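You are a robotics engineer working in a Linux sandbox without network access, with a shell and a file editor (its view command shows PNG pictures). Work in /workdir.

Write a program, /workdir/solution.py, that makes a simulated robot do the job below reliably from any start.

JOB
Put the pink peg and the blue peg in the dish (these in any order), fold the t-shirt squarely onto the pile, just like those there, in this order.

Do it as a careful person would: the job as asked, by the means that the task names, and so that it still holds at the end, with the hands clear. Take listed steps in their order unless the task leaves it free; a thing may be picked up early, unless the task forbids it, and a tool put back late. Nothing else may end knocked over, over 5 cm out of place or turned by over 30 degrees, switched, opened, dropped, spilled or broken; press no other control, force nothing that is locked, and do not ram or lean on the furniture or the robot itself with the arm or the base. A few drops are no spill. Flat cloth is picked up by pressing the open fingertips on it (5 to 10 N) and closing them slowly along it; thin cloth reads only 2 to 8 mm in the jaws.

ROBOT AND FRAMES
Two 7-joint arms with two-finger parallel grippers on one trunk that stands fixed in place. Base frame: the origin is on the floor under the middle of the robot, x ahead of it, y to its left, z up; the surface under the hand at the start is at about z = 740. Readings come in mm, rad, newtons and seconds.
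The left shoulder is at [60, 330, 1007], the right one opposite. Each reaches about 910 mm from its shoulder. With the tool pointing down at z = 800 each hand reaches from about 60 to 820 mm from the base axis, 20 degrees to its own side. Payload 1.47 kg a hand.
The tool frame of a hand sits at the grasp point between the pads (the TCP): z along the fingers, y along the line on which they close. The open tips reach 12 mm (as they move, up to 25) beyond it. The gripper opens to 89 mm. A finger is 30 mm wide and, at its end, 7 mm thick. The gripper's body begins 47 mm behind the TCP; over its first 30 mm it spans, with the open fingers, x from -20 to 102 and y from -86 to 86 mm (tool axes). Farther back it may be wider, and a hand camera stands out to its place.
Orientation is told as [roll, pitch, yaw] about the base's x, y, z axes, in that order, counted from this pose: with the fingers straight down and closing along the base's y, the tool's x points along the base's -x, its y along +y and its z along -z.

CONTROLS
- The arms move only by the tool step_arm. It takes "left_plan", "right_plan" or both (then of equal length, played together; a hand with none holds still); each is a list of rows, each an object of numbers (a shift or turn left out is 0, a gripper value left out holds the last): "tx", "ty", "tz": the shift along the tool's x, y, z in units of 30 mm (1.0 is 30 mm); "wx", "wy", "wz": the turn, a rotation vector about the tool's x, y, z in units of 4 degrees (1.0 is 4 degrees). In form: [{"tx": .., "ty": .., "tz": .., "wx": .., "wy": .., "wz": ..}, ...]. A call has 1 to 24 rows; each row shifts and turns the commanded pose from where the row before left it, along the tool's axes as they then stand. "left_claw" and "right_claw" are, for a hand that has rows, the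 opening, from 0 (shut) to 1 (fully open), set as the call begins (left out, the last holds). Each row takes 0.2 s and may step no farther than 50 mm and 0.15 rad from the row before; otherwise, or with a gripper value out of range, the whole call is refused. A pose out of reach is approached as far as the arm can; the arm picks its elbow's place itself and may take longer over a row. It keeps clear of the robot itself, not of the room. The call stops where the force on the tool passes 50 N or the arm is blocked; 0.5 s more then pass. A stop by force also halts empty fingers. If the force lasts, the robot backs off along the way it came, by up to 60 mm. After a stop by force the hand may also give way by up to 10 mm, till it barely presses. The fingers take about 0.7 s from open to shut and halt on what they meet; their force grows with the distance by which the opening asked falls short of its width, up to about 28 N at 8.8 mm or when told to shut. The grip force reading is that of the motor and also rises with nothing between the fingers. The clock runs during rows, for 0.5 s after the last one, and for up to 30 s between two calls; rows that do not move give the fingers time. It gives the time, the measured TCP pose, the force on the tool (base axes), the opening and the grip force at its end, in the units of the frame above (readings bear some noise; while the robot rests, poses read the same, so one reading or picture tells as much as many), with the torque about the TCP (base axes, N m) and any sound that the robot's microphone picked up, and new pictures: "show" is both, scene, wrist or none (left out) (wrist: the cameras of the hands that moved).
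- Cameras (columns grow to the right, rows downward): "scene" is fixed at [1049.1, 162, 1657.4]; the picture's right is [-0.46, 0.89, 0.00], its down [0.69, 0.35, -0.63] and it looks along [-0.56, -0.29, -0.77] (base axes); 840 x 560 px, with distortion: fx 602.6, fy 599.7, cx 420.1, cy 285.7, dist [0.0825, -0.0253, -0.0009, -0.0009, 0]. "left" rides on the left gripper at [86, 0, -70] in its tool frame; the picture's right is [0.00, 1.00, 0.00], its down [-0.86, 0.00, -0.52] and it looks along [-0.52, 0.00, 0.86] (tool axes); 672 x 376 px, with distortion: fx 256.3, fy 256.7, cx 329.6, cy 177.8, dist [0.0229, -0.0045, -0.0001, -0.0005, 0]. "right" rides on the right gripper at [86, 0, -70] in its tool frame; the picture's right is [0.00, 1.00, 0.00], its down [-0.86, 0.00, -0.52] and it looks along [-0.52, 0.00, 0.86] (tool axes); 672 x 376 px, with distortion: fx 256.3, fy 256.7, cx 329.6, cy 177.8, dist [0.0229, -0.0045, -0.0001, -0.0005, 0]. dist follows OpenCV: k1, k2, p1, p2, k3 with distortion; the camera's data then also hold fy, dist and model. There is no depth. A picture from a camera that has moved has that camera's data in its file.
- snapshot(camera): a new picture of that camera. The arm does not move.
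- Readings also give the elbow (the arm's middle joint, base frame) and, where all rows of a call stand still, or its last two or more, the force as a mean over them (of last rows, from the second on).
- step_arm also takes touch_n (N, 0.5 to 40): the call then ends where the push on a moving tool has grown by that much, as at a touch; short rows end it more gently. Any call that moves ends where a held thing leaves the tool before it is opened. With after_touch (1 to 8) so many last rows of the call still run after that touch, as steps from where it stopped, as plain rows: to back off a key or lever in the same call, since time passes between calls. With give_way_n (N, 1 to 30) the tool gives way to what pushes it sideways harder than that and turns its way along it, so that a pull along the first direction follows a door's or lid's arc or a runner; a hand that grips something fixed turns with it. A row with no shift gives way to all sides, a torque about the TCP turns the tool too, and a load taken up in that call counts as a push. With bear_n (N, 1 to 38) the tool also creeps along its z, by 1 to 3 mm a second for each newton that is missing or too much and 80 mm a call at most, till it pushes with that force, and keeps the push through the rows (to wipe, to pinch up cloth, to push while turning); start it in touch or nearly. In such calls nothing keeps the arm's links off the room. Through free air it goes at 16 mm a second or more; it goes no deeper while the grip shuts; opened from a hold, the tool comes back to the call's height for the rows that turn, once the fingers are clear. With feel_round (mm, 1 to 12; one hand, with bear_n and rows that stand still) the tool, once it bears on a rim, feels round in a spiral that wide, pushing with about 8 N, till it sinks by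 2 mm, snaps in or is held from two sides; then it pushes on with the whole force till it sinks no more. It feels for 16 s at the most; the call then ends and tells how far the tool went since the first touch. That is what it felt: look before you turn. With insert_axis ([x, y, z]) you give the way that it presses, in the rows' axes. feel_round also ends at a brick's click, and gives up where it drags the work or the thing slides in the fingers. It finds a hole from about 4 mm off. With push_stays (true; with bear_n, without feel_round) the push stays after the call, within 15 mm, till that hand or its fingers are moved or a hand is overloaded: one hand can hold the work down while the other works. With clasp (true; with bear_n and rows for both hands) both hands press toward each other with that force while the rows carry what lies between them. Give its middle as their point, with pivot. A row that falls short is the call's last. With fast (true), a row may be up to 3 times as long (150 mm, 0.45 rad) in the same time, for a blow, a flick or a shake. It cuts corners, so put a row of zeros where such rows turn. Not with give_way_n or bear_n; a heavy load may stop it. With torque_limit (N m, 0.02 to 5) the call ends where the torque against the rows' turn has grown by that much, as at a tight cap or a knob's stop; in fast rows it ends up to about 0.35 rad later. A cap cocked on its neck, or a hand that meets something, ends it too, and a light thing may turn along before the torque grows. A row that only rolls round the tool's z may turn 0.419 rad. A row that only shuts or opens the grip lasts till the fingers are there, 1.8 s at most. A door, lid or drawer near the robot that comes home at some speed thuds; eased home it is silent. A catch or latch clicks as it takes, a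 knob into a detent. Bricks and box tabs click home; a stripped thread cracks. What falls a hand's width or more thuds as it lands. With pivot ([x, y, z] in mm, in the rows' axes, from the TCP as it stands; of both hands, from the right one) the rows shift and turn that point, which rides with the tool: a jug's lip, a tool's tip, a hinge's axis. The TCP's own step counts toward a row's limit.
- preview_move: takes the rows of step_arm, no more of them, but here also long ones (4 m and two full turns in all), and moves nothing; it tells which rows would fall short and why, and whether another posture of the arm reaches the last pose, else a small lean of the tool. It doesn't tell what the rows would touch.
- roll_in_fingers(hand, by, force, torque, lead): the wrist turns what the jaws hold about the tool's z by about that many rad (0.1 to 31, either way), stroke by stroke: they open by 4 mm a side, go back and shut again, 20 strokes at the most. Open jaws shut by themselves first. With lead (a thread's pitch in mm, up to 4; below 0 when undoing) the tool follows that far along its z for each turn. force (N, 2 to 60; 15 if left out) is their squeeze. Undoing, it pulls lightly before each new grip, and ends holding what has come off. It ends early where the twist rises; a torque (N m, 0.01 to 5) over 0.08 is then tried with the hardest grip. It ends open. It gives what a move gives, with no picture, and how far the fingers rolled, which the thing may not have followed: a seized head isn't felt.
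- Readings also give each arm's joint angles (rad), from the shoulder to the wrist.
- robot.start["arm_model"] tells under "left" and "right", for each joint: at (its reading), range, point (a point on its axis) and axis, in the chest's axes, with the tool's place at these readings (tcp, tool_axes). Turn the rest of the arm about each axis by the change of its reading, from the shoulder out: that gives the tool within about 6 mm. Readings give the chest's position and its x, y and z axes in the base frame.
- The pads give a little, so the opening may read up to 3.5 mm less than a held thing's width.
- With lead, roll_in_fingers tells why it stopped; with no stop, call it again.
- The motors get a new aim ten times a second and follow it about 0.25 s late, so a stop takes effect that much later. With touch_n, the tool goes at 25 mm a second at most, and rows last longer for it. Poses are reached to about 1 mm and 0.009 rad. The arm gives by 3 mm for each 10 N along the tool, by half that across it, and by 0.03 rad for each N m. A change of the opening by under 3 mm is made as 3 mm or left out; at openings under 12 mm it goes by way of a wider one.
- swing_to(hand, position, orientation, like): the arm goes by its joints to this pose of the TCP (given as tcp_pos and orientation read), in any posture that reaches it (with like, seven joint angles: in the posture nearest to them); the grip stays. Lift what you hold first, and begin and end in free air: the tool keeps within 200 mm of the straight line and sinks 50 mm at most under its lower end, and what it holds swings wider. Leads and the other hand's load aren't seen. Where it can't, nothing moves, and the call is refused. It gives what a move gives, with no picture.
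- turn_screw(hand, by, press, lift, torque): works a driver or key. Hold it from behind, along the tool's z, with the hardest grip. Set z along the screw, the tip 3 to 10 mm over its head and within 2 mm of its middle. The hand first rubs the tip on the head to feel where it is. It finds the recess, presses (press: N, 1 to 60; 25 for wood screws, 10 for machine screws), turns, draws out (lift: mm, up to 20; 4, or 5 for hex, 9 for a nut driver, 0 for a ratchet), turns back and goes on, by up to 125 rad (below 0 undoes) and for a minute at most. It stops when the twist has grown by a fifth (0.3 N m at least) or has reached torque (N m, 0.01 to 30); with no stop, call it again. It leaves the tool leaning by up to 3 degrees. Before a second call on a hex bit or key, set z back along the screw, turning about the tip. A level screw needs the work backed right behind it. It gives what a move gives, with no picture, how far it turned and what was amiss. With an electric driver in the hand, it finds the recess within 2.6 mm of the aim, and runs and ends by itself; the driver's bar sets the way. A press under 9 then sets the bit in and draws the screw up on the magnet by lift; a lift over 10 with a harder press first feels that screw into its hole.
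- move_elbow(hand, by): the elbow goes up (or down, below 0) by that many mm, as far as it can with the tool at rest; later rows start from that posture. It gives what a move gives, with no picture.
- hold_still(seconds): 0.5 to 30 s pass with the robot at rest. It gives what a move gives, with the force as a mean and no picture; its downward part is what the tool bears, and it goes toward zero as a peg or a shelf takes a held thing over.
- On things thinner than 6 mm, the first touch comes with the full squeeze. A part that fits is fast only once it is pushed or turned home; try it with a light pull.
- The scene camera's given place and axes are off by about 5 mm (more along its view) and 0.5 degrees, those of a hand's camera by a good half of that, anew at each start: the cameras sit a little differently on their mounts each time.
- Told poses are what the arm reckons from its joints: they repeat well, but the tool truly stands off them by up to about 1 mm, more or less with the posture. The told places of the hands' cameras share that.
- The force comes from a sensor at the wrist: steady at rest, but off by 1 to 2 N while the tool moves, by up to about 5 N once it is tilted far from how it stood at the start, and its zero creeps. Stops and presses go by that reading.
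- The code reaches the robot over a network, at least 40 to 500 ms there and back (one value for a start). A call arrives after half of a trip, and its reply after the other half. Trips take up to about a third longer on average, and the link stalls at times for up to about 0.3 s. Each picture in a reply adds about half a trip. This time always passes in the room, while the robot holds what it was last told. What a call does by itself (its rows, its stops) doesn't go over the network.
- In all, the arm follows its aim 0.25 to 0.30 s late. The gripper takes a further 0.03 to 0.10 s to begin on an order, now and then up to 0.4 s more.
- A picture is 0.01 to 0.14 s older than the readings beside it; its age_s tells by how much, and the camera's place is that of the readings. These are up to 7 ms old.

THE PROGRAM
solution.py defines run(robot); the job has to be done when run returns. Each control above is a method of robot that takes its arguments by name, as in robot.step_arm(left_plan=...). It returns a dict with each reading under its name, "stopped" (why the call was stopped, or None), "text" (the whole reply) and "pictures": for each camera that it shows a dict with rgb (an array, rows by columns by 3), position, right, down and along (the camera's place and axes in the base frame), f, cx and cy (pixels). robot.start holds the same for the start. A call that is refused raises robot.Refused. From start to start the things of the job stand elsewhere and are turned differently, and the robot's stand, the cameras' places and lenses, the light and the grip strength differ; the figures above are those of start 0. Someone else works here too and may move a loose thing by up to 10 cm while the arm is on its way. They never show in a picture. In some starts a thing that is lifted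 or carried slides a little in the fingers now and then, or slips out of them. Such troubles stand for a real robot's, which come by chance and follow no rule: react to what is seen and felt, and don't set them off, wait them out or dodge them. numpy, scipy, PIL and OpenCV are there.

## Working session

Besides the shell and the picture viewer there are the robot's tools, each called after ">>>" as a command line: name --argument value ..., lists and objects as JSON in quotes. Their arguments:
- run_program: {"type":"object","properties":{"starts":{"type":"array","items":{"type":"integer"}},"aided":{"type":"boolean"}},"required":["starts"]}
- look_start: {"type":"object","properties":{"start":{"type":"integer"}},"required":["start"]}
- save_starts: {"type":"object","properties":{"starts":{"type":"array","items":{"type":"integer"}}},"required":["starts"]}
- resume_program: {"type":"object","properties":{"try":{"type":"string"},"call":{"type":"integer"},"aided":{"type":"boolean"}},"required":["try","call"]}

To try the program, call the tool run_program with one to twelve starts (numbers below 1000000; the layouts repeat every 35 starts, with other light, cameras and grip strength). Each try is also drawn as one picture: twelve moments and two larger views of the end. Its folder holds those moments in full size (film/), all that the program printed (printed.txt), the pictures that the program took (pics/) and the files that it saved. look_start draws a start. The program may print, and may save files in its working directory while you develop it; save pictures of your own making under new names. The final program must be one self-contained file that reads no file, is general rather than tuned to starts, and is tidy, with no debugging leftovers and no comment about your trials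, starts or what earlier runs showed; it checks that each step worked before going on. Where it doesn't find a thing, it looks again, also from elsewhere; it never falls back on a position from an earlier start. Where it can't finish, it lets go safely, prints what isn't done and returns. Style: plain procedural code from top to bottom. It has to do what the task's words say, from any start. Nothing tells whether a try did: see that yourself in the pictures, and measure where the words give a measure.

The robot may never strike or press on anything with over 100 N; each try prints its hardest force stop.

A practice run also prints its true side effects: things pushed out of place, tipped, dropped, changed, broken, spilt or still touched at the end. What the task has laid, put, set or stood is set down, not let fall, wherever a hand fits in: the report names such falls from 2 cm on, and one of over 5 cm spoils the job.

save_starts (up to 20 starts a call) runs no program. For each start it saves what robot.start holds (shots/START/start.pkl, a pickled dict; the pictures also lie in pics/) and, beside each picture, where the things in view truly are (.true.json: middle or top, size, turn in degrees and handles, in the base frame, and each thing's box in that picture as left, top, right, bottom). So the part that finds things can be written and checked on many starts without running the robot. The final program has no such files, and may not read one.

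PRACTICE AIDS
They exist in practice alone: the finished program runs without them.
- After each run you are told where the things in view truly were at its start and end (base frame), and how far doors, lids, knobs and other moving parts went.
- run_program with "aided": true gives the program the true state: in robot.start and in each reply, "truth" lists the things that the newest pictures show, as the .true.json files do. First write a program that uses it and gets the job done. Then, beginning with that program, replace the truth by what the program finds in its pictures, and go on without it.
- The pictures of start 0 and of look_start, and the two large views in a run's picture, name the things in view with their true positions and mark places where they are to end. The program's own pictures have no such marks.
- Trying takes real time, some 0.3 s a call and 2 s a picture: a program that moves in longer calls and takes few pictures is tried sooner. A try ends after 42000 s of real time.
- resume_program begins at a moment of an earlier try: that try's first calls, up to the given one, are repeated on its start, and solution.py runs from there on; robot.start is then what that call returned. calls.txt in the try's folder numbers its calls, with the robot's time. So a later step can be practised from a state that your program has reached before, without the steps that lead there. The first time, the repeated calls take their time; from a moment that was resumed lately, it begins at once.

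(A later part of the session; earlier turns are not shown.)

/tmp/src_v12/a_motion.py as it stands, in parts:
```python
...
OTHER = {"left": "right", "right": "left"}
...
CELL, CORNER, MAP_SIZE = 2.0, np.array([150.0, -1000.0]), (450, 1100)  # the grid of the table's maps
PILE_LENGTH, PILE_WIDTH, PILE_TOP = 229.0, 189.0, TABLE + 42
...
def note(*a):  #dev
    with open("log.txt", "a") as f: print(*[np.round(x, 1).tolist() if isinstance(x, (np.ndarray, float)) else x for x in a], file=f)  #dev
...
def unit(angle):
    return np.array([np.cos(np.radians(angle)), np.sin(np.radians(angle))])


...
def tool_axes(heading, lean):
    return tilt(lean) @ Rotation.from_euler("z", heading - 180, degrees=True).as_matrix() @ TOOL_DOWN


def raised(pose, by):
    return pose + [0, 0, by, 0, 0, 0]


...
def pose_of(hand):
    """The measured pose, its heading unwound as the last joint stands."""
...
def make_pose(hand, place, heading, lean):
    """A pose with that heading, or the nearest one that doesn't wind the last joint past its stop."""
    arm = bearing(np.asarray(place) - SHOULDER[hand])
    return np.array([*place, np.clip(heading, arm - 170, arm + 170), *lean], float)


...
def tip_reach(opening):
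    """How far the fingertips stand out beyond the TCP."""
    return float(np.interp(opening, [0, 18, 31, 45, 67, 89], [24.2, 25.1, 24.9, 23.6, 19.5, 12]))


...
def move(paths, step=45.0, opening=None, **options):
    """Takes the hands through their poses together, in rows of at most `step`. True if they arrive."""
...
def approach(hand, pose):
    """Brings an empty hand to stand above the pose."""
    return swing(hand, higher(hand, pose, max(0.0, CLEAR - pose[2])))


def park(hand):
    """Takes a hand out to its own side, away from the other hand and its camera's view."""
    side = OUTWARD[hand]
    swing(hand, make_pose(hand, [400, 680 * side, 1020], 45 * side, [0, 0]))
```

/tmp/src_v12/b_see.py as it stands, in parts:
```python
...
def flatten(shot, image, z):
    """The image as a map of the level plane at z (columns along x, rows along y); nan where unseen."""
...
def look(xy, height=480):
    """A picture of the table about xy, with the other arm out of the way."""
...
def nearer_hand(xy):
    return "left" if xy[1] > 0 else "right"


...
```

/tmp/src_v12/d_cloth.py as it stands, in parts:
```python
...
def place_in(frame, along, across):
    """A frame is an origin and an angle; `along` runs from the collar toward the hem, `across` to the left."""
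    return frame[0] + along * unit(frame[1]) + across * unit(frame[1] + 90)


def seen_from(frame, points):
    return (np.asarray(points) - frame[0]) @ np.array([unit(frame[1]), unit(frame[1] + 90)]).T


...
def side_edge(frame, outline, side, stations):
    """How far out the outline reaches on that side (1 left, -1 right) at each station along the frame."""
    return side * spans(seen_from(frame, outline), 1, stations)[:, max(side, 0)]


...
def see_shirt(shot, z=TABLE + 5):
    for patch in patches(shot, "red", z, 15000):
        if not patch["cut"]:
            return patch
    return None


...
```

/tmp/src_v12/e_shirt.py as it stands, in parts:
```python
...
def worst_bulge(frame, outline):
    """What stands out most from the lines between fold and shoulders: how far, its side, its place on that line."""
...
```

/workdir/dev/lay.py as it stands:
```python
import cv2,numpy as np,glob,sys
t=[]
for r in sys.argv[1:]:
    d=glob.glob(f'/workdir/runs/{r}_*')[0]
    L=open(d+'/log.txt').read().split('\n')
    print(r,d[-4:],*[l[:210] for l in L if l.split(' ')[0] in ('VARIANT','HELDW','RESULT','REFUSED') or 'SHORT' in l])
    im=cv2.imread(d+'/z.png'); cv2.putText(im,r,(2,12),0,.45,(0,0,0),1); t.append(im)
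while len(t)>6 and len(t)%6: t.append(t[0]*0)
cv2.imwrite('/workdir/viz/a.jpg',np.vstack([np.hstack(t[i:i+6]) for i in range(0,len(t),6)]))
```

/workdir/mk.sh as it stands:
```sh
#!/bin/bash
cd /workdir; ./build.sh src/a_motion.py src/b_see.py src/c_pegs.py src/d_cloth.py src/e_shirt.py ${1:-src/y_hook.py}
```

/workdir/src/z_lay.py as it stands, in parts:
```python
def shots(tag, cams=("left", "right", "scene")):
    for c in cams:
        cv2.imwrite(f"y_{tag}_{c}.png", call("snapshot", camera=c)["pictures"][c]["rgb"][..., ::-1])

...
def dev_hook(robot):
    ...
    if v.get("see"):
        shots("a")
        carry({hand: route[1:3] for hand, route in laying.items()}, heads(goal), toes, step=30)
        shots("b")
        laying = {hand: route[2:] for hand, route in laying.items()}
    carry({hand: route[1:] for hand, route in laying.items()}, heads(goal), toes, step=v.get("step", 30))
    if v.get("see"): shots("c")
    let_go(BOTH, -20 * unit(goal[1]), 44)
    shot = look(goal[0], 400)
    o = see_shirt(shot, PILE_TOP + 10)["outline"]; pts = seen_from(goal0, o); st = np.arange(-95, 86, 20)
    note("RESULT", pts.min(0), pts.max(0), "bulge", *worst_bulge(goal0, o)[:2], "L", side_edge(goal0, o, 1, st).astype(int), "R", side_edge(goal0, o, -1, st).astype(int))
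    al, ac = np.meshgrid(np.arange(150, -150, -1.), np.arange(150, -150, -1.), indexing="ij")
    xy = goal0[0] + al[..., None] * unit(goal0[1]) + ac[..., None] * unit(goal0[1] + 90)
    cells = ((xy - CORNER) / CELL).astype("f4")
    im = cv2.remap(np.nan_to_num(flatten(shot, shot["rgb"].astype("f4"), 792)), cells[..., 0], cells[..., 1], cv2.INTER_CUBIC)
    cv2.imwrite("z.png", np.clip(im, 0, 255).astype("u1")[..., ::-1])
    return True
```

>>> resume_program --try "027_start1244" --call 177

```text
start 1244: the program ran to its end; ended at 324 s after 19 calls; force stops 0; side effects: tee pile was pushed out of place; picture: runs/050_start1244/film.png
truly, at the start (base frame, mm): pink peg middle [332.0, 116.0, 754.0], turned -17.0 degrees; line dish top [557.0, 101.0, 744.0], turned -79.0 degrees; blue peg middle [353.0, 183.0, 754.0], turned -17.0 degrees; red t-shirt middle [711.0, -599.0, 772.0], its own corners (two of the hem, then the upper outer ends) [[634.0, -584.0, 741.0], [706.0, -594.0, 741.0], [735.0, -707.0, 741.0], [677.0, -511.0, 741.0]], the middle of its top edge [787.0, -642.0, 745.0], 21% lying open; folded yellow t-shirt middle [411.0, -578.0, 771.0], turned -71.0 degrees; dish middle [557.0, 101.0, 760.0], turned -79.0 degrees; folded blue t-shirt middle [420.0, -568.0, 750.0], turned -74.0 degrees; wooden mat middle [343.0, 149.0, 743.0], turned -17.0 degrees
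truly, at the end (base frame, mm): pink peg middle [543.0, 97.0, 752.0], turned -80.0 degrees; line dish top [558.0, 101.0, 744.0], turned -79.0 degrees; blue peg middle [573.0, 102.0, 752.0], turned -81.0 degrees; red t-shirt middle [363.0, -482.0, 795.0], its own corners (two of the hem, then the upper outer ends) [[408.0, -378.0, 787.0], [436.0, -540.0, 800.0], [426.0, -512.0, 789.0], [357.0, -448.0, 787.0]], the middle of its top edge [481.0, -435.0, 779.0], 31% lying open; folded yellow t-shirt middle [370.0, -478.0, 771.0], turned -69.0 degrees; folded blue t-shirt middle [378.0, -475.0, 750.0], turned -69.0 degrees
```

>>> resume_program --try "027_start1244" --call 177

```text
start 1244: the program ran to its end; ended at 330 s after 20 calls; force stops 0; side effects: tee pile was pushed out of place; picture: runs/051_start1244/film.png
truly, at the start (base frame, mm): pink peg middle [332.0, 116.0, 754.0], turned -17.0 degrees; line dish top [557.0, 101.0, 744.0], turned -79.0 degrees; blue peg middle [353.0, 183.0, 754.0], turned -17.0 degrees; red t-shirt middle [711.0, -599.0, 772.0], its own corners (two of the hem, then the upper outer ends) [[634.0, -584.0, 741.0], [706.0, -594.0, 741.0], [735.0, -707.0, 741.0], [677.0, -511.0, 741.0]], the middle of its top edge [787.0, -642.0, 745.0], 21% lying open; folded yellow t-shirt middle [411.0, -578.0, 771.0], turned -71.0 degrees; dish middle [557.0, 101.0, 760.0], turned -79.0 degrees; folded blue t-shirt middle [420.0, -568.0, 750.0], turned -74.0 degrees; wooden mat middle [343.0, 149.0, 743.0], turned -17.0 degrees
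truly, at the end (base frame, mm): pink peg middle [543.0, 97.0, 752.0], turned -80.0 degrees; line dish top [558.0, 101.0, 744.0], turned -79.0 degrees; blue peg middle [573.0, 102.0, 752.0], turned -81.0 degrees; red t-shirt middle [345.0, -488.0, 798.0], its own corners (two of the hem, then the upper outer ends) [[383.0, -422.0, 789.0], [424.0, -530.0, 800.0], [391.0, -530.0, 792.0], [327.0, -470.0, 788.0]], the middle of its top edge [467.0, -434.0, 783.0], 28% lying open; folded yellow t-shirt middle [370.0, -478.0, 771.0], turned -69.0 degrees; folded blue t-shirt middle [378.0, -475.0, 750.0], turned -69.0 degrees
```

```bash
cd /workdir; rm -f viz/a.jpg viz/b.jpg; python dev/lay.py 047 048 049 050 051
```

```text
047 1376 VARIANT open=66 HELDW 9.3 8.4 RESULT [-135.0, -92.0] [95.0, 92.0] bulge 8.6 1 L [86, 84, 84, 88, 92, 92, 90, 86, 80, 62] R [92, 92, 88, 86, 86, 84, 82, 78, 72, 66]
048 1376 VARIANT open=56,tin=12 HELDW 7.1 8.7 RESULT [-119.0, -90.0] [115.0, 92.0] bulge 9.4 1 L [90, 84, 84, 90, 92, 92, 92, 90, 84, 80] R [90, 90, 90, 88, 88, 88, 88, 88, 86, 86]
049 1376 VARIANT open=56,tin=12,step=45 HELDW 8.7 8.7 RESULT [-121.0, -92.0] [117.0, 96.0] bulge 12.9 1 L [88, 84, 86, 90, 92, 94, 94, 90, 86, 82] R [92, 92, 90, 88, 88, 88, 90, 90, 90, 88]
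050 1244 VARIANT open=44 HELDW 5.5 5.3    SHORT left [242.5, -463.1, 947.2, 95.1, 11.4, -31.7] [266.8, -453.3, 828.3, 95.1, 10.9, -29.7] [1.391, 1.065, -0.12, 1.037, 0.065, 0.496, 2.972]    SHORT right [284.5, -569.6, 947.8, -68.0, -6.2, 15.4] [290.8, -566.7, 831.3, -68.0, -6.2, 15.4] [-0.473, -0.03, -0.382, 2.471, 0.101, 0.976, 0.265] RESULT [-109.4, -109.9] [128.7, 104.4] bulge 23.3 -1 L [84, 90, 98, 100, 102, 103, 103, 103, 96, 85] R [94, 98, 99, 98, 97, 104, 109, 109, 90, 85]
051 1244 VARIANT open=58,tin=10 HELDW 7.9 7.7    SHORT left [268.6, -455.3, 905.0, 95.2, 10.8, -28.9] [268.0, -455.2, 861.5, 95.2, 10.8, -28.9] [1.318, 1.033, 0.007, 0.983, -0.112, 0.595, 3.058] RESULT [-124.2, -103.2] [122.0, 102.1] bulge 26.8 -1 L [86, 81, 80, 94, 100, 101, 101, 77, 75, 74] R [95, 93, 93, 94, 96, 102, 102, 95, 69, 65]
```

View /workdir/viz/a.jpg

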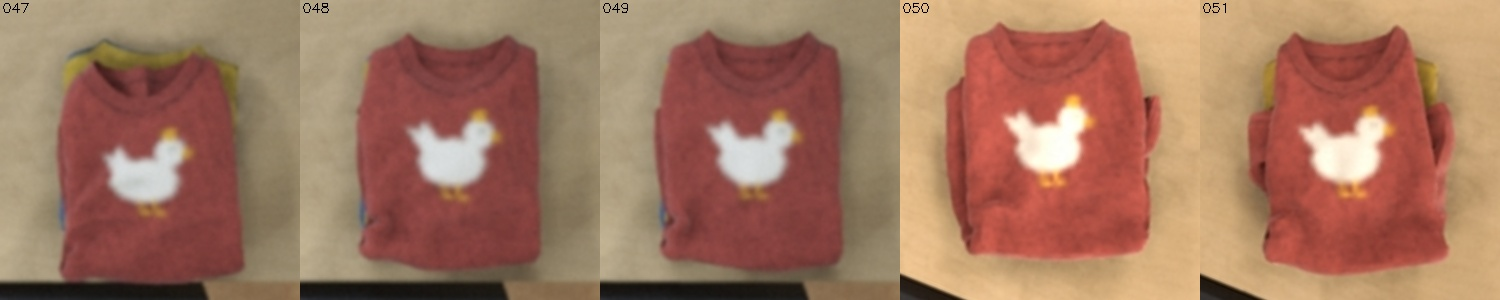

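```bash
cd /workdir && python - <<'EOF'
s=open('src/z_lay.py').read()
a=s.index('    shot = look(goal[0], 400)')
s=s[:a]+'''    views = []
    def view():
        shot = look(goal[0], 400)
        o = see_shirt(shot, PILE_TOP + 10)["outline"]; pts = seen_from(goal0, o); st = np.arange(-95, 86, 20)
        note("RESULT", pts.min(0).astype(int), pts.max(0).astype(int), "bulge", *worst_bulge(goal0, o)[:2], "L", side_edge(goal0, o, 1, st).astype(int), "R", side_edge(goal0, o, -1, st).astype(int))
        al, ac = np.meshgrid(np.arange(150, -150, -1.), np.arange(150, -150, -1.), indexing="ij")
        xy = goal0[0] + al[..., None] * unit(goal0[1]) + ac[..., None] * unit(goal0[1] + 90)
        cells = ((xy - CORNER) / CELL).astype("f4")
        im = cv2.remap(np.nan_to_num(flatten(shot, shot["rgb"].astype("f4"), 792)), cells[..., 0], cells[..., 1], cv2.INTER_CUBIC)
        cv2.imwrite("z%d.png" % len(views), np.clip(im, 0, 255).astype("u1")[..., ::-1]); views.append(o)
        return o
    o = view()
    for k in range(v.get("tucks", 0)):
        bulge, side, place = worst_bulge(goal0, o)
        if bulge < 13: break
        out = side * unit(goal0[1] + 90)
        hand = nearer_hand(place + 130 * out)
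        along, line = seen_from(goal0, place) * [1, side]
        rim = PILE_WIDTH / 2
        slant = v.get("slant", 30)
        fingers = tool_axes(goal0[1], -slant * out)[:, 2] * tip_reach(0)
        poses = [make_pose(hand, [*place_in(goal0, along, side * across), PILE_TOP + up] - fingers, goal0[1], -slant * out)
                 for across, up in eval(v.get("tuck", "((line + bulge + 35, 6), (line - 10, 6))"), dict(line=line, bulge=bulge, rim=rim))]
        park(OTHER[hand])
        if approach(hand, poses[0]) and move({hand: raised(poses[0], 45)}, opening=0):
            move({hand: poses}, step=8, touch_n=15)
            shots("t%d" % k, [hand])
            move({hand: [pose_of(hand) + [*(back * out), up, 0, 0, 0] for back, up in v.get("back", ((30, 4), (45, 130)))]}, step=30)
        o = view()
    return True
'''
open('src/z_lay.py','w').write(s)
s=open('dev/lay.py').read()
s=s.replace("    im=cv2.imread(d+'/z.png'); cv2.putText(im,r,(2,12),0,.45,(0,0,0),1); t.append(im)","    for f in sorted(glob.glob(d+'/z*.png')):\n        im=cv2.imread(f); cv2.putText(im,r+f[-6:-4],(2,12),0,.45,(0,0,0),1); t.append(im)").replace(" or 'SHORT' in l])","],sep='\\n   ')")
open('dev/lay.py','w').write(s)
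EOF
./mk.sh src/z_lay.py; cat > queue.txt <<'EOF'
open=51,tucks=3
open=51
wait=1.5,tucks=2
wait=1.5,tucks=2,tuck="((line + bulge + 35, -10), (rim + 7, -10), (rim + 1, 6), (line - 10, 6))"
EOF
```

```text
built
```

>>> resume_program --try "027_start1244" --call 177

```text
start 1244: the program ran to its end; ended at 357 s after 35 calls; force stops 0; side effects: tee pile was pushed out of place; picture: runs/052_start1244/film.png
truly, at the start (base frame, mm): pink peg middle [332.0, 116.0, 754.0], turned -17.0 degrees; line dish top [557.0, 101.0, 744.0], turned -79.0 degrees; blue peg middle [353.0, 183.0, 754.0], turned -17.0 degrees; red t-shirt middle [711.0, -599.0, 772.0], its own corners (two of the hem, then the upper outer ends) [[634.0, -584.0, 741.0], [706.0, -594.0, 741.0], [735.0, -707.0, 741.0], [677.0, -511.0, 741.0]], the middle of its top edge [787.0, -642.0, 745.0], 21% lying open; folded yellow t-shirt middle [411.0, -578.0, 771.0], turned -71.0 degrees; dish middle [557.0, 101.0, 760.0], turned -79.0 degrees; folded blue t-shirt middle [420.0, -568.0, 750.0], turned -74.0 degrees; wooden mat middle [343.0, 149.0, 743.0], turned -17.0 degrees
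truly, at the end (base frame, mm): pink peg middle [543.0, 97.0, 752.0], turned -80.0 degrees; line dish top [558.0, 101.0, 744.0], turned -79.0 degrees; blue peg middle [573.0, 102.0, 752.0], turned -81.0 degrees; red t-shirt middle [354.0, -486.0, 797.0], its own corners (two of the hem, then the upper outer ends) [[390.0, -403.0, 791.0], [411.0, -528.0, 808.0], [418.0, -518.0, 797.0], [344.0, -462.0, 796.0]], the middle of its top edge [477.0, -435.0, 783.0], 28% lying open; folded yellow t-shirt middle [370.0, -478.0, 771.0], turned -69.0 degrees; folded blue t-shirt middle [378.0, -475.0, 750.0], turned -69.0 degrees
```

>>> resume_program --try "032_start1376" --call 168

```text
start 1376: the program ran to its end; ended at 322 s after 17 calls; force stops 0; side effects: none; picture: runs/053_start1376/film.png
truly, at the start (base frame, mm): pink peg middle [279.0, 207.0, 754.0], turned -103.0 degrees; line dish top [527.0, 271.0, 744.0], turned -80.0 degrees; blue peg middle [348.0, 192.0, 754.0], turned -103.0 degrees; red t-shirt middle [694.0, -474.0, 772.0], its own corners (two of the hem, then the upper outer ends) [[615.0, -484.0, 741.0], [687.0, -471.0, 741.0], [749.0, -570.0, 741.0], [634.0, -401.0, 741.0]], the middle of its top edge [779.0, -492.0, 745.0], 20% lying open; dish middle [527.0, 271.0, 760.0], turned -80.0 degrees; wooden mat middle [314.0, 200.0, 743.0], turned -103.0 degrees; folded yellow t-shirt middle [330.0, -396.0, 771.0], turned -92.0 degrees; folded blue t-shirt middle [340.0, -395.0, 750.0], turned -95.0 degrees
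truly, at the end (base frame, mm): pink peg middle [511.0, 265.0, 752.0], turned -81.0 degrees; line dish top [527.0, 271.0, 744.0], turned -80.0 degrees; blue peg middle [536.0, 270.0, 752.0], turned -81.0 degrees; red t-shirt middle [310.0, -399.0, 798.0], its own corners (two of the hem, then the upper outer ends) [[383.0, -364.0, 788.0], [386.0, -419.0, 792.0], [318.0, -453.0, 800.0], [306.0, -376.0, 803.0]], the middle of its top edge [431.0, -404.0, 783.0], 27% lying open; folded yellow t-shirt middle [330.0, -396.0, 771.0], turned -92.0 degrees; folded blue t-shirt middle [340.0, -395.0, 750.0], turned -95.0 degrees
```

>>> resume_program --try "032_start1376" --call 168

```text
start 1376: the program ran to its end; ended at 338 s after 26 calls; force stops 0; side effects: none; picture: runs/054_start1376/film.png
truly, at the start (base frame, mm): pink peg middle [279.0, 207.0, 754.0], turned -103.0 degrees; line dish top [527.0, 271.0, 744.0], turned -80.0 degrees; blue peg middle [348.0, 192.0, 754.0], turned -103.0 degrees; red t-shirt middle [694.0, -474.0, 772.0], its own corners (two of the hem, then the upper outer ends) [[615.0, -484.0, 741.0], [687.0, -471.0, 741.0], [749.0, -570.0, 741.0], [634.0, -401.0, 741.0]], the middle of its top edge [779.0, -492.0, 745.0], 20% lying open; dish middle [527.0, 271.0, 760.0], turned -80.0 degrees; wooden mat middle [314.0, 200.0, 743.0], turned -103.0 degrees; folded yellow t-shirt middle [330.0, -396.0, 771.0], turned -92.0 degrees; folded blue t-shirt middle [340.0, -395.0, 750.0], turned -95.0 degrees
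truly, at the end (base frame, mm): pink peg middle [511.0, 265.0, 752.0], turned -81.0 degrees; line dish top [527.0, 271.0, 744.0], turned -80.0 degrees; blue peg middle [536.0, 270.0, 752.0], turned -81.0 degrees; red t-shirt middle [319.0, -401.0, 797.0], its own corners (two of the hem, then the upper outer ends) [[396.0, -353.0, 786.0], [392.0, -436.0, 787.0], [333.0, -458.0, 803.0], [321.0, -373.0, 799.0]], the middle of its top edge [439.0, -413.0, 783.0], 27% lying open; folded yellow t-shirt middle [330.0, -396.0, 771.0], turned -92.0 degrees; folded blue t-shirt middle [340.0, -395.0, 750.0], turned -95.0 degrees
```

>>> resume_program --try "032_start1376" --call 168

```text
start 1376: the program ran to its end; ended at 337 s after 26 calls; force stops 0; side effects: none; picture: runs/055_start1376/film.png
truly, at the start (base frame, mm): pink peg middle [279.0, 207.0, 754.0], turned -103.0 degrees; line dish top [527.0, 271.0, 744.0], turned -80.0 degrees; blue peg middle [348.0, 192.0, 754.0], turned -103.0 degrees; red t-shirt middle [694.0, -474.0, 772.0], its own corners (two of the hem, then the upper outer ends) [[615.0, -484.0, 741.0], [687.0, -471.0, 741.0], [749.0, -570.0, 741.0], [634.0, -401.0, 741.0]], the middle of its top edge [779.0, -492.0, 745.0], 20% lying open; dish middle [527.0, 271.0, 760.0], turned -80.0 degrees; wooden mat middle [314.0, 200.0, 743.0], turned -103.0 degrees; folded yellow t-shirt middle [330.0, -396.0, 771.0], turned -92.0 degrees; folded blue t-shirt middle [340.0, -395.0, 750.0], turned -95.0 degrees
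truly, at the end (base frame, mm): pink peg middle [511.0, 265.0, 752.0], turned -81.0 degrees; line dish top [527.0, 271.0, 744.0], turned -80.0 degrees; blue peg middle [536.0, 270.0, 752.0], turned -81.0 degrees; red t-shirt middle [320.0, -398.0, 796.0], its own corners (two of the hem, then the upper outer ends) [[402.0, -345.0, 787.0], [396.0, -434.0, 796.0], [344.0, -452.0, 798.0], [324.0, -365.0, 797.0]], the middle of its top edge [440.0, -409.0, 783.0], 27% lying open; folded yellow t-shirt middle [330.0, -396.0, 771.0], turned -92.0 degrees; folded blue t-shirt middle [340.0, -395.0, 750.0], turned -95.0 degrees
```

```bash
cd /workdir; rm -f viz/a.jpg viz/b.jpg; python dev/lay.py 052 053 054 055
```

```text
052
   1244
   VARIANT open=51,tucks=3
   HELDW 7.3 6.8
   RESULT [-118, -101] [128, 106] bulge 25.3 1 L [84, 80, 87, 93, 98, 102, 105, 98, 81, 81] R [94, 96, 94, 95, 97, 101, 100, 86, 83, 79]
   RESULT [-118, -101] [128, 92] bulge 16.3 -1 L [85, 80, 87, 92, 92, 90, 87, 85, 81, 80] R [94, 95, 93, 95, 96, 101, 100, 86, 83, 79]
   RESULT [-119, -96] [127, 92] bulge 10.4 1 L [84, 80, 87, 92, 92, 90, 87, 85, 81, 80] R [94, 96, 94, 93, 95, 90, 86, 85, 82, 79]
053
   1376
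   VARIANT open=51
   HELDW 8.1 7.8
   RESULT [-119, -92] [115, 96] bulge 22.4 1 L [88, 84, 86, 88, 90, 92, 96, 86, 74, 68] R [92, 92, 92, 90, 90, 88, 90, 90, 88, 86]
054
   1376
   VARIANT wait=1.5,tucks=2
   HELDW 6.5 6.5
   RESULT [-111, -98] [121, 104] bulge 23.7 1 L [88, 88, 92, 96, 100, 104, 104, 100, 86, 80] R [88, 90, 92, 92, 94, 94, 94, 96, 96, 96]
   RESULT [-111, -98] [123, 92] bulge 11.4 1 L [88, 88, 88, 92, 92, 88, 84, 86, 78, 74] R [90, 90, 94, 92, 94, 94, 94, 98, 98, 98]
055
   1376
   VARIANT wait=1.5,tucks=2,tuck="((line + bulge + 35, -10), (rim + 7, -10), (rim + 1, 6), (line - 10, 6))"
   HELDW 6.5 6.5
   RESULT [-111, -94] [121, 102] bulge 19.5 1 L [86, 86, 90, 94, 98, 100, 102, 100, 88, 82] R [88, 90, 92, 92, 92, 92, 92, 94, 94, 94]
   RESULT [-111, -96] [121, 94] bulge 11.9 1 L [88, 88, 90, 92, 94, 94, 90, 90, 84, 80] R [88, 90, 92, 92, 92, 92, 92, 94, 96, 94]
```

View /workdir/viz/a.jpg

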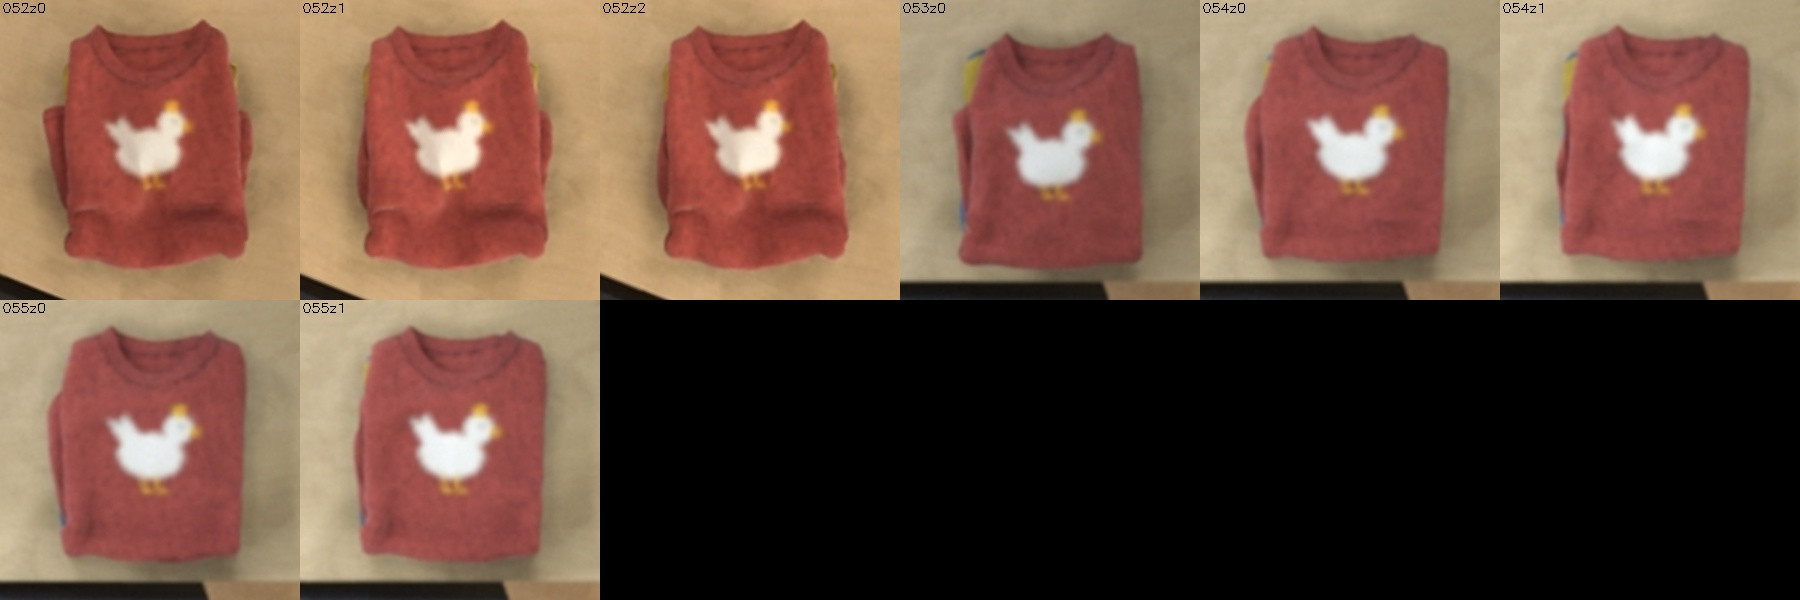

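```bash
cd /workdir && cat > queue.txt <<'EOF'
tucks=1
tucks=2,tuck="((line + bulge + 35, -12), (rim + 7, -12), (rim + 1, 6), (line - 10, 6))"
EOF
```

```text
(no output)
```

>>> resume_program --try "031_start1300" --call 170

```text
start 1300: the program ran to its end; ended at 320 s after 25 calls; force stops 0; side effects: none; picture: runs/056_start1300/film.png
truly, at the start (base frame, mm): pink peg middle [375.0, 213.0, 754.0], turned 64.0 degrees; line dish top [553.0, 301.0, 744.0], turned -69.0 degrees; blue peg middle [312.0, 243.0, 754.0], turned 64.0 degrees; red t-shirt middle [731.0, -472.0, 772.0], its own corners (two of the hem, then the upper outer ends) [[652.0, -478.0, 741.0], [724.0, -469.0, 741.0], [781.0, -571.0, 741.0], [676.0, -396.0, 741.0]], the middle of its top edge [815.0, -494.0, 745.0], 20% lying open; folded yellow t-shirt middle [403.0, -331.0, 771.0], turned -87.0 degrees; folded blue t-shirt middle [415.0, -325.0, 750.0], turned -89.0 degrees; wooden mat middle [344.0, 228.0, 743.0], turned 64.0 degrees; dish middle [553.0, 301.0, 760.0], turned -69.0 degrees
truly, at the end (base frame, mm): pink peg middle [540.0, 293.0, 752.0], turned -70.0 degrees; line dish top [554.0, 302.0, 744.0], turned -69.0 degrees; blue peg middle [568.0, 305.0, 752.0], turned -69.0 degrees; red t-shirt middle [397.0, -328.0, 796.0], its own corners (two of the hem, then the upper outer ends) [[472.0, -263.0, 786.0], [478.0, -374.0, 787.0], [426.0, -384.0, 794.0], [410.0, -303.0, 797.0]], the middle of its top edge [520.0, -329.0, 783.0], 30% lying open; folded yellow t-shirt middle [403.0, -331.0, 771.0], turned -87.0 degrees; folded blue t-shirt middle [415.0, -325.0, 750.0], turned -89.0 degrees
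```

>>> resume_program --try "031_start1300" --call 170

```text
start 1300: the program ran to its end; ended at 339 s after 33 calls; force stops 0; side effects: none; picture: runs/057_start1300/film.png
truly, at the start (base frame, mm): pink peg middle [375.0, 213.0, 754.0], turned 64.0 degrees; line dish top [553.0, 301.0, 744.0], turned -69.0 degrees; blue peg middle [312.0, 243.0, 754.0], turned 64.0 degrees; red t-shirt middle [731.0, -472.0, 772.0], its own corners (two of the hem, then the upper outer ends) [[652.0, -478.0, 741.0], [724.0, -469.0, 741.0], [781.0, -571.0, 741.0], [676.0, -396.0, 741.0]], the middle of its top edge [815.0, -494.0, 745.0], 20% lying open; folded yellow t-shirt middle [403.0, -331.0, 771.0], turned -87.0 degrees; folded blue t-shirt middle [415.0, -325.0, 750.0], turned -89.0 degrees; wooden mat middle [344.0, 228.0, 743.0], turned 64.0 degrees; dish middle [553.0, 301.0, 760.0], turned -69.0 degrees
truly, at the end (base frame, mm): pink peg middle [540.0, 293.0, 752.0], turned -70.0 degrees; line dish top [554.0, 302.0, 744.0], turned -69.0 degrees; blue peg middle [568.0, 305.0, 752.0], turned -69.0 degrees; red t-shirt middle [399.0, -331.0, 797.0], its own corners (two of the hem, then the upper outer ends) [[471.0, -267.0, 788.0], [478.0, -377.0, 789.0], [427.0, -389.0, 798.0], [415.0, -305.0, 800.0]], the middle of its top edge [522.0, -333.0, 781.0], 29% lying open; folded yellow t-shirt middle [403.0, -331.0, 771.0], turned -87.0 degrees; folded blue t-shirt middle [415.0, -325.0, 750.0], turned -89.0 degrees
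```

```bash
cd /workdir; rm -f viz/a.jpg viz/b.jpg; python dev/lay.py 056 057; python - <<'EOF'
import cv2,glob,numpy as np
a=cv2.imread('/workdir/viz/a.jpg')
t=[cv2.resize(cv2.imread(f)[120:,170:490],(375,300)) for f in sorted(glob.glob('/workdir/runs/05[67]_*/y_t*'))]
b=np.hstack(t); w=max(a.shape[1],b.shape[1])
cv2.imwrite('/workdir/viz/a.jpg',np.vstack([np.pad(x,((0,0),(0,w-x.shape[1]),(0,0))) for x in (a,b)]))
EOF
```

```text
056
   1300
   VARIANT tucks=1
   HELDW 6.0 5.3
   RESULT [-108, -97] [126, 108] bulge 15.8 1 L [94, 91, 95, 100, 103, 104, 106, 107, 96, 93] R [84, 85, 88, 88, 91, 92, 93, 97, 96, 93]
   RESULT [-108, -97] [126, 103] bulge 12.3 1 L [94, 91, 97, 100, 99, 97, 98, 101, 102, 91] R [84, 85, 88, 90, 91, 92, 95, 97, 96, 93]
057
   1300
   VARIANT tucks=2,tuck="((line + bulge + 35, -12), (rim + 7, -12), (rim + 1, 6), (line - 10, 6))"
   HELDW 6.0 5.5
   RESULT [-109, -98] [126, 110] bulge 23.1 1 L [90, 87, 91, 98, 103, 107, 110, 109, 92, 91] R [84, 87, 88, 90, 93, 94, 95, 97, 98, 95]
   RESULT [-107, -99] [128, 102] bulge 16.1 1 L [88, 87, 91, 94, 99, 99, 96, 99, 100, 87] R [84, 87, 88, 92, 93, 94, 95, 99, 98, 95]
   RESULT [-107, -99] [128, 101] bulge 14.1 1 L [88, 87, 91, 94, 99, 99, 100, 97, 100, 87] R [84, 85, 88, 90, 93, 94, 95, 99, 98, 95]
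```

View /workdir/viz/a.jpg

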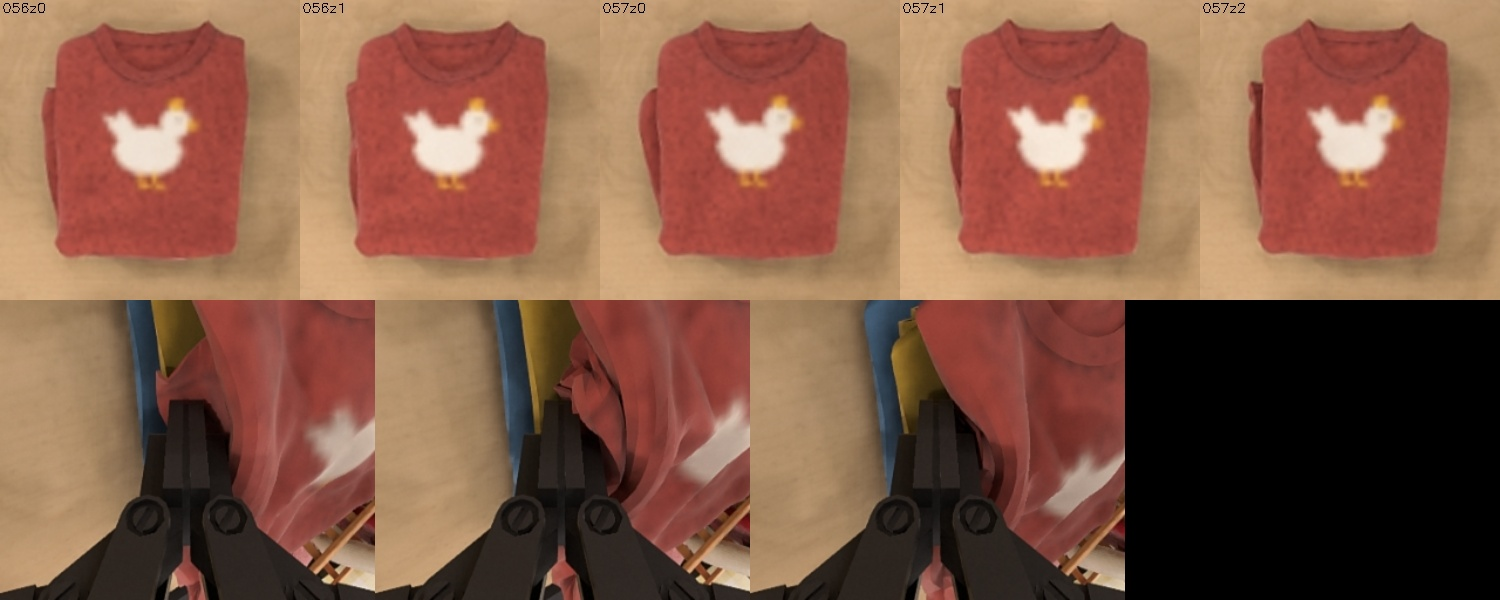

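```bash
cd /workdir && sed -i 's/        rim = PILE_WIDTH \/ 2/        rim = PILE_WIDTH \/ 2; along += v.get("ahead", 0)/' src/z_lay.py && ./mk.sh src/z_lay.py; cat > queue.txt <<'EOF'
tucks=2,ahead=12,tuck="((line + bulge + 35, -12), (rim + 7, -12), (rim + 1, 6), (line - 14, 6))"
tucks=2,ahead=12,slant=15,tuck="((line + bulge + 35, -12), (rim + 8, -12), (rim + 3, 5), (line - 14, 5))"
tucks=3,ahead=12,tuck="((line + bulge + 35, -12), (rim + 7, -12), (rim + 1, 6), (line - 14, 6))"
EOF
```

```text
built
```

>>> resume_program --try "031_start1300" --call 170

```text
start 1300: the program ran to its end; ended at 321 s after 25 calls; force stops 0; side effects: none; picture: runs/058_start1300/film.png
truly, at the start (base frame, mm): pink peg middle [375.0, 213.0, 754.0], turned 64.0 degrees; line dish top [553.0, 301.0, 744.0], turned -69.0 degrees; blue peg middle [312.0, 243.0, 754.0], turned 64.0 degrees; red t-shirt middle [731.0, -472.0, 772.0], its own corners (two of the hem, then the upper outer ends) [[652.0, -478.0, 741.0], [724.0, -469.0, 741.0], [781.0, -571.0, 741.0], [676.0, -396.0, 741.0]], the middle of its top edge [815.0, -494.0, 745.0], 20% lying open; folded yellow t-shirt middle [403.0, -331.0, 771.0], turned -87.0 degrees; folded blue t-shirt middle [415.0, -325.0, 750.0], turned -89.0 degrees; wooden mat middle [344.0, 228.0, 743.0], turned 64.0 degrees; dish middle [553.0, 301.0, 760.0], turned -69.0 degrees
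truly, at the end (base frame, mm): pink peg middle [540.0, 293.0, 752.0], turned -70.0 degrees; line dish top [554.0, 302.0, 744.0], turned -69.0 degrees; blue peg middle [568.0, 305.0, 752.0], turned -69.0 degrees; red t-shirt middle [399.0, -329.0, 797.0], its own corners (two of the hem, then the upper outer ends) [[468.0, -261.0, 786.0], [481.0, -373.0, 786.0], [425.0, -386.0, 800.0], [414.0, -309.0, 791.0]], the middle of its top edge [524.0, -332.0, 777.0], 29% lying open; folded yellow t-shirt middle [403.0, -331.0, 771.0], turned -87.0 degrees; folded blue t-shirt middle [415.0, -325.0, 750.0], turned -89.0 degrees
```

>>> resume_program --try "031_start1300" --call 170

```text
start 1300: the program ran to its end; ended at 323 s after 25 calls; force stops 0; side effects: none; picture: runs/059_start1300/film.png
truly, at the start (base frame, mm): pink peg middle [375.0, 213.0, 754.0], turned 64.0 degrees; line dish top [553.0, 301.0, 744.0], turned -69.0 degrees; blue peg middle [312.0, 243.0, 754.0], turned 64.0 degrees; red t-shirt middle [731.0, -472.0, 772.0], its own corners (two of the hem, then the upper outer ends) [[652.0, -478.0, 741.0], [724.0, -469.0, 741.0], [781.0, -571.0, 741.0], [676.0, -396.0, 741.0]], the middle of its top edge [815.0, -494.0, 745.0], 20% lying open; folded yellow t-shirt middle [403.0, -331.0, 771.0], turned -87.0 degrees; folded blue t-shirt middle [415.0, -325.0, 750.0], turned -89.0 degrees; wooden mat middle [344.0, 228.0, 743.0], turned 64.0 degrees; dish middle [553.0, 301.0, 760.0], turned -69.0 degrees
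truly, at the end (base frame, mm): pink peg middle [540.0, 293.0, 752.0], turned -70.0 degrees; line dish top [554.0, 302.0, 744.0], turned -69.0 degrees; blue peg middle [568.0, 305.0, 752.0], turned -69.0 degrees; red t-shirt middle [401.0, -329.0, 795.0], its own corners (two of the hem, then the upper outer ends) [[470.0, -273.0, 790.0], [480.0, -371.0, 792.0], [433.0, -383.0, 792.0], [414.0, -312.0, 787.0]], the middle of its top edge [523.0, -331.0, 775.0], 29% lying open; folded yellow t-shirt middle [403.0, -331.0, 771.0], turned -87.0 degrees; folded blue t-shirt middle [415.0, -325.0, 750.0], turned -89.0 degrees
```

>>> resume_program --try "027_start1244" --call 177

```text
start 1244: the program ran to its end; ended at 375 s after 43 calls; force stops 0; side effects: tee pile was pushed out of place; picture: runs/060_start1244/film.png
truly, at the start (base frame, mm): pink peg middle [332.0, 116.0, 754.0], turned -17.0 degrees; line dish top [557.0, 101.0, 744.0], turned -79.0 degrees; blue peg middle [353.0, 183.0, 754.0], turned -17.0 degrees; red t-shirt middle [711.0, -599.0, 772.0], its own corners (two of the hem, then the upper outer ends) [[634.0, -584.0, 741.0], [706.0, -594.0, 741.0], [735.0, -707.0, 741.0], [677.0, -511.0, 741.0]], the middle of its top edge [787.0, -642.0, 745.0], 21% lying open; folded yellow t-shirt middle [411.0, -578.0, 771.0], turned -71.0 degrees; dish middle [557.0, 101.0, 760.0], turned -79.0 degrees; folded blue t-shirt middle [420.0, -568.0, 750.0], turned -74.0 degrees; wooden mat middle [343.0, 149.0, 743.0], turned -17.0 degrees
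truly, at the end (base frame, mm): pink peg middle [543.0, 97.0, 752.0], turned -80.0 degrees; line dish top [558.0, 101.0, 744.0], turned -79.0 degrees; blue peg middle [573.0, 102.0, 752.0], turned -81.0 degrees; red t-shirt middle [365.0, -481.0, 796.0], its own corners (two of the hem, then the upper outer ends) [[402.0, -385.0, 790.0], [433.0, -535.0, 801.0], [426.0, -501.0, 790.0], [361.0, -447.0, 798.0]], the middle of its top edge [481.0, -432.0, 775.0], 29% lying open; folded yellow t-shirt middle [370.0, -478.0, 771.0], turned -69.0 degrees; folded blue t-shirt middle [378.0, -475.0, 750.0], turned -69.0 degrees
```

```bash
cd /workdir; rm -f viz/a.jpg viz/b.jpg; python dev/lay.py 058 059 060
```

```text
058
   1300
   VARIANT tucks=2,ahead=12,tuck="((line + bulge + 35, -12), (rim + 7, -12), (rim + 1, 6), (line - 14, 6))"
   HELDW 6.0 5.5
   RESULT [-107, -97] [128, 108] bulge 17.7 1 L [92, 91, 95, 100, 105, 106, 106, 107, 92, 91] R [86, 87, 88, 90, 91, 94, 95, 97, 96, 93]
   RESULT [-107, -97] [126, 102] bulge 11.3 1 L [92, 93, 95, 100, 101, 101, 98, 97, 96, 89] R [86, 87, 88, 90, 91, 94, 93, 97, 96, 93]
059
   1300
   VARIANT tucks=2,ahead=12,slant=15,tuck="((line + bulge + 35, -12), (rim + 8, -12), (rim + 3, 5), (line - 14, 5))"
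   HELDW 6.5 6.5
   RESULT [-108, -95] [128, 112] bulge 22.3 1 L [92, 91, 93, 100, 105, 109, 112, 109, 100, 93] R [84, 85, 88, 89, 89, 90, 91, 95, 94, 91]
   RESULT [-107, -96] [126, 102] bulge 12.3 1 L [92, 91, 95, 98, 100, 101, 100, 95, 92, 87] R [84, 85, 88, 90, 89, 90, 93, 95, 94, 93]
060
   1244
   VARIANT tucks=3,ahead=12,tuck="((line + bulge + 35, -12), (rim + 7, -12), (rim + 1, 6), (line - 14, 6))"
   HELDW 5.5 5.3
   RESULT [-109, -115] [127, 106] bulge 28.1 -1 L [83, 89, 96, 99, 101, 101, 98, 106, 88, 85] R [92, 95, 96, 96, 94, 104, 112, 112, 90, 87]
   RESULT [-109, -104] [125, 106] bulge 21.7 1 L [83, 89, 96, 99, 101, 101, 98, 106, 88, 85] R [92, 96, 95, 95, 93, 100, 103, 103, 84, 83]
   RESULT [-109, -104] [125, 101] bulge 17.7 -1 L [83, 89, 96, 99, 101, 101, 99, 101, 86, 83] R [92, 96, 95, 96, 94, 100, 103, 103, 85, 83]
   RESULT [-109, -101] [124, 102] bulge 17.1 1 L [83, 89, 96, 100, 102, 101, 99, 101, 86, 83] R [92, 96, 95, 95, 93, 98, 101, 99, 81, 82]
```

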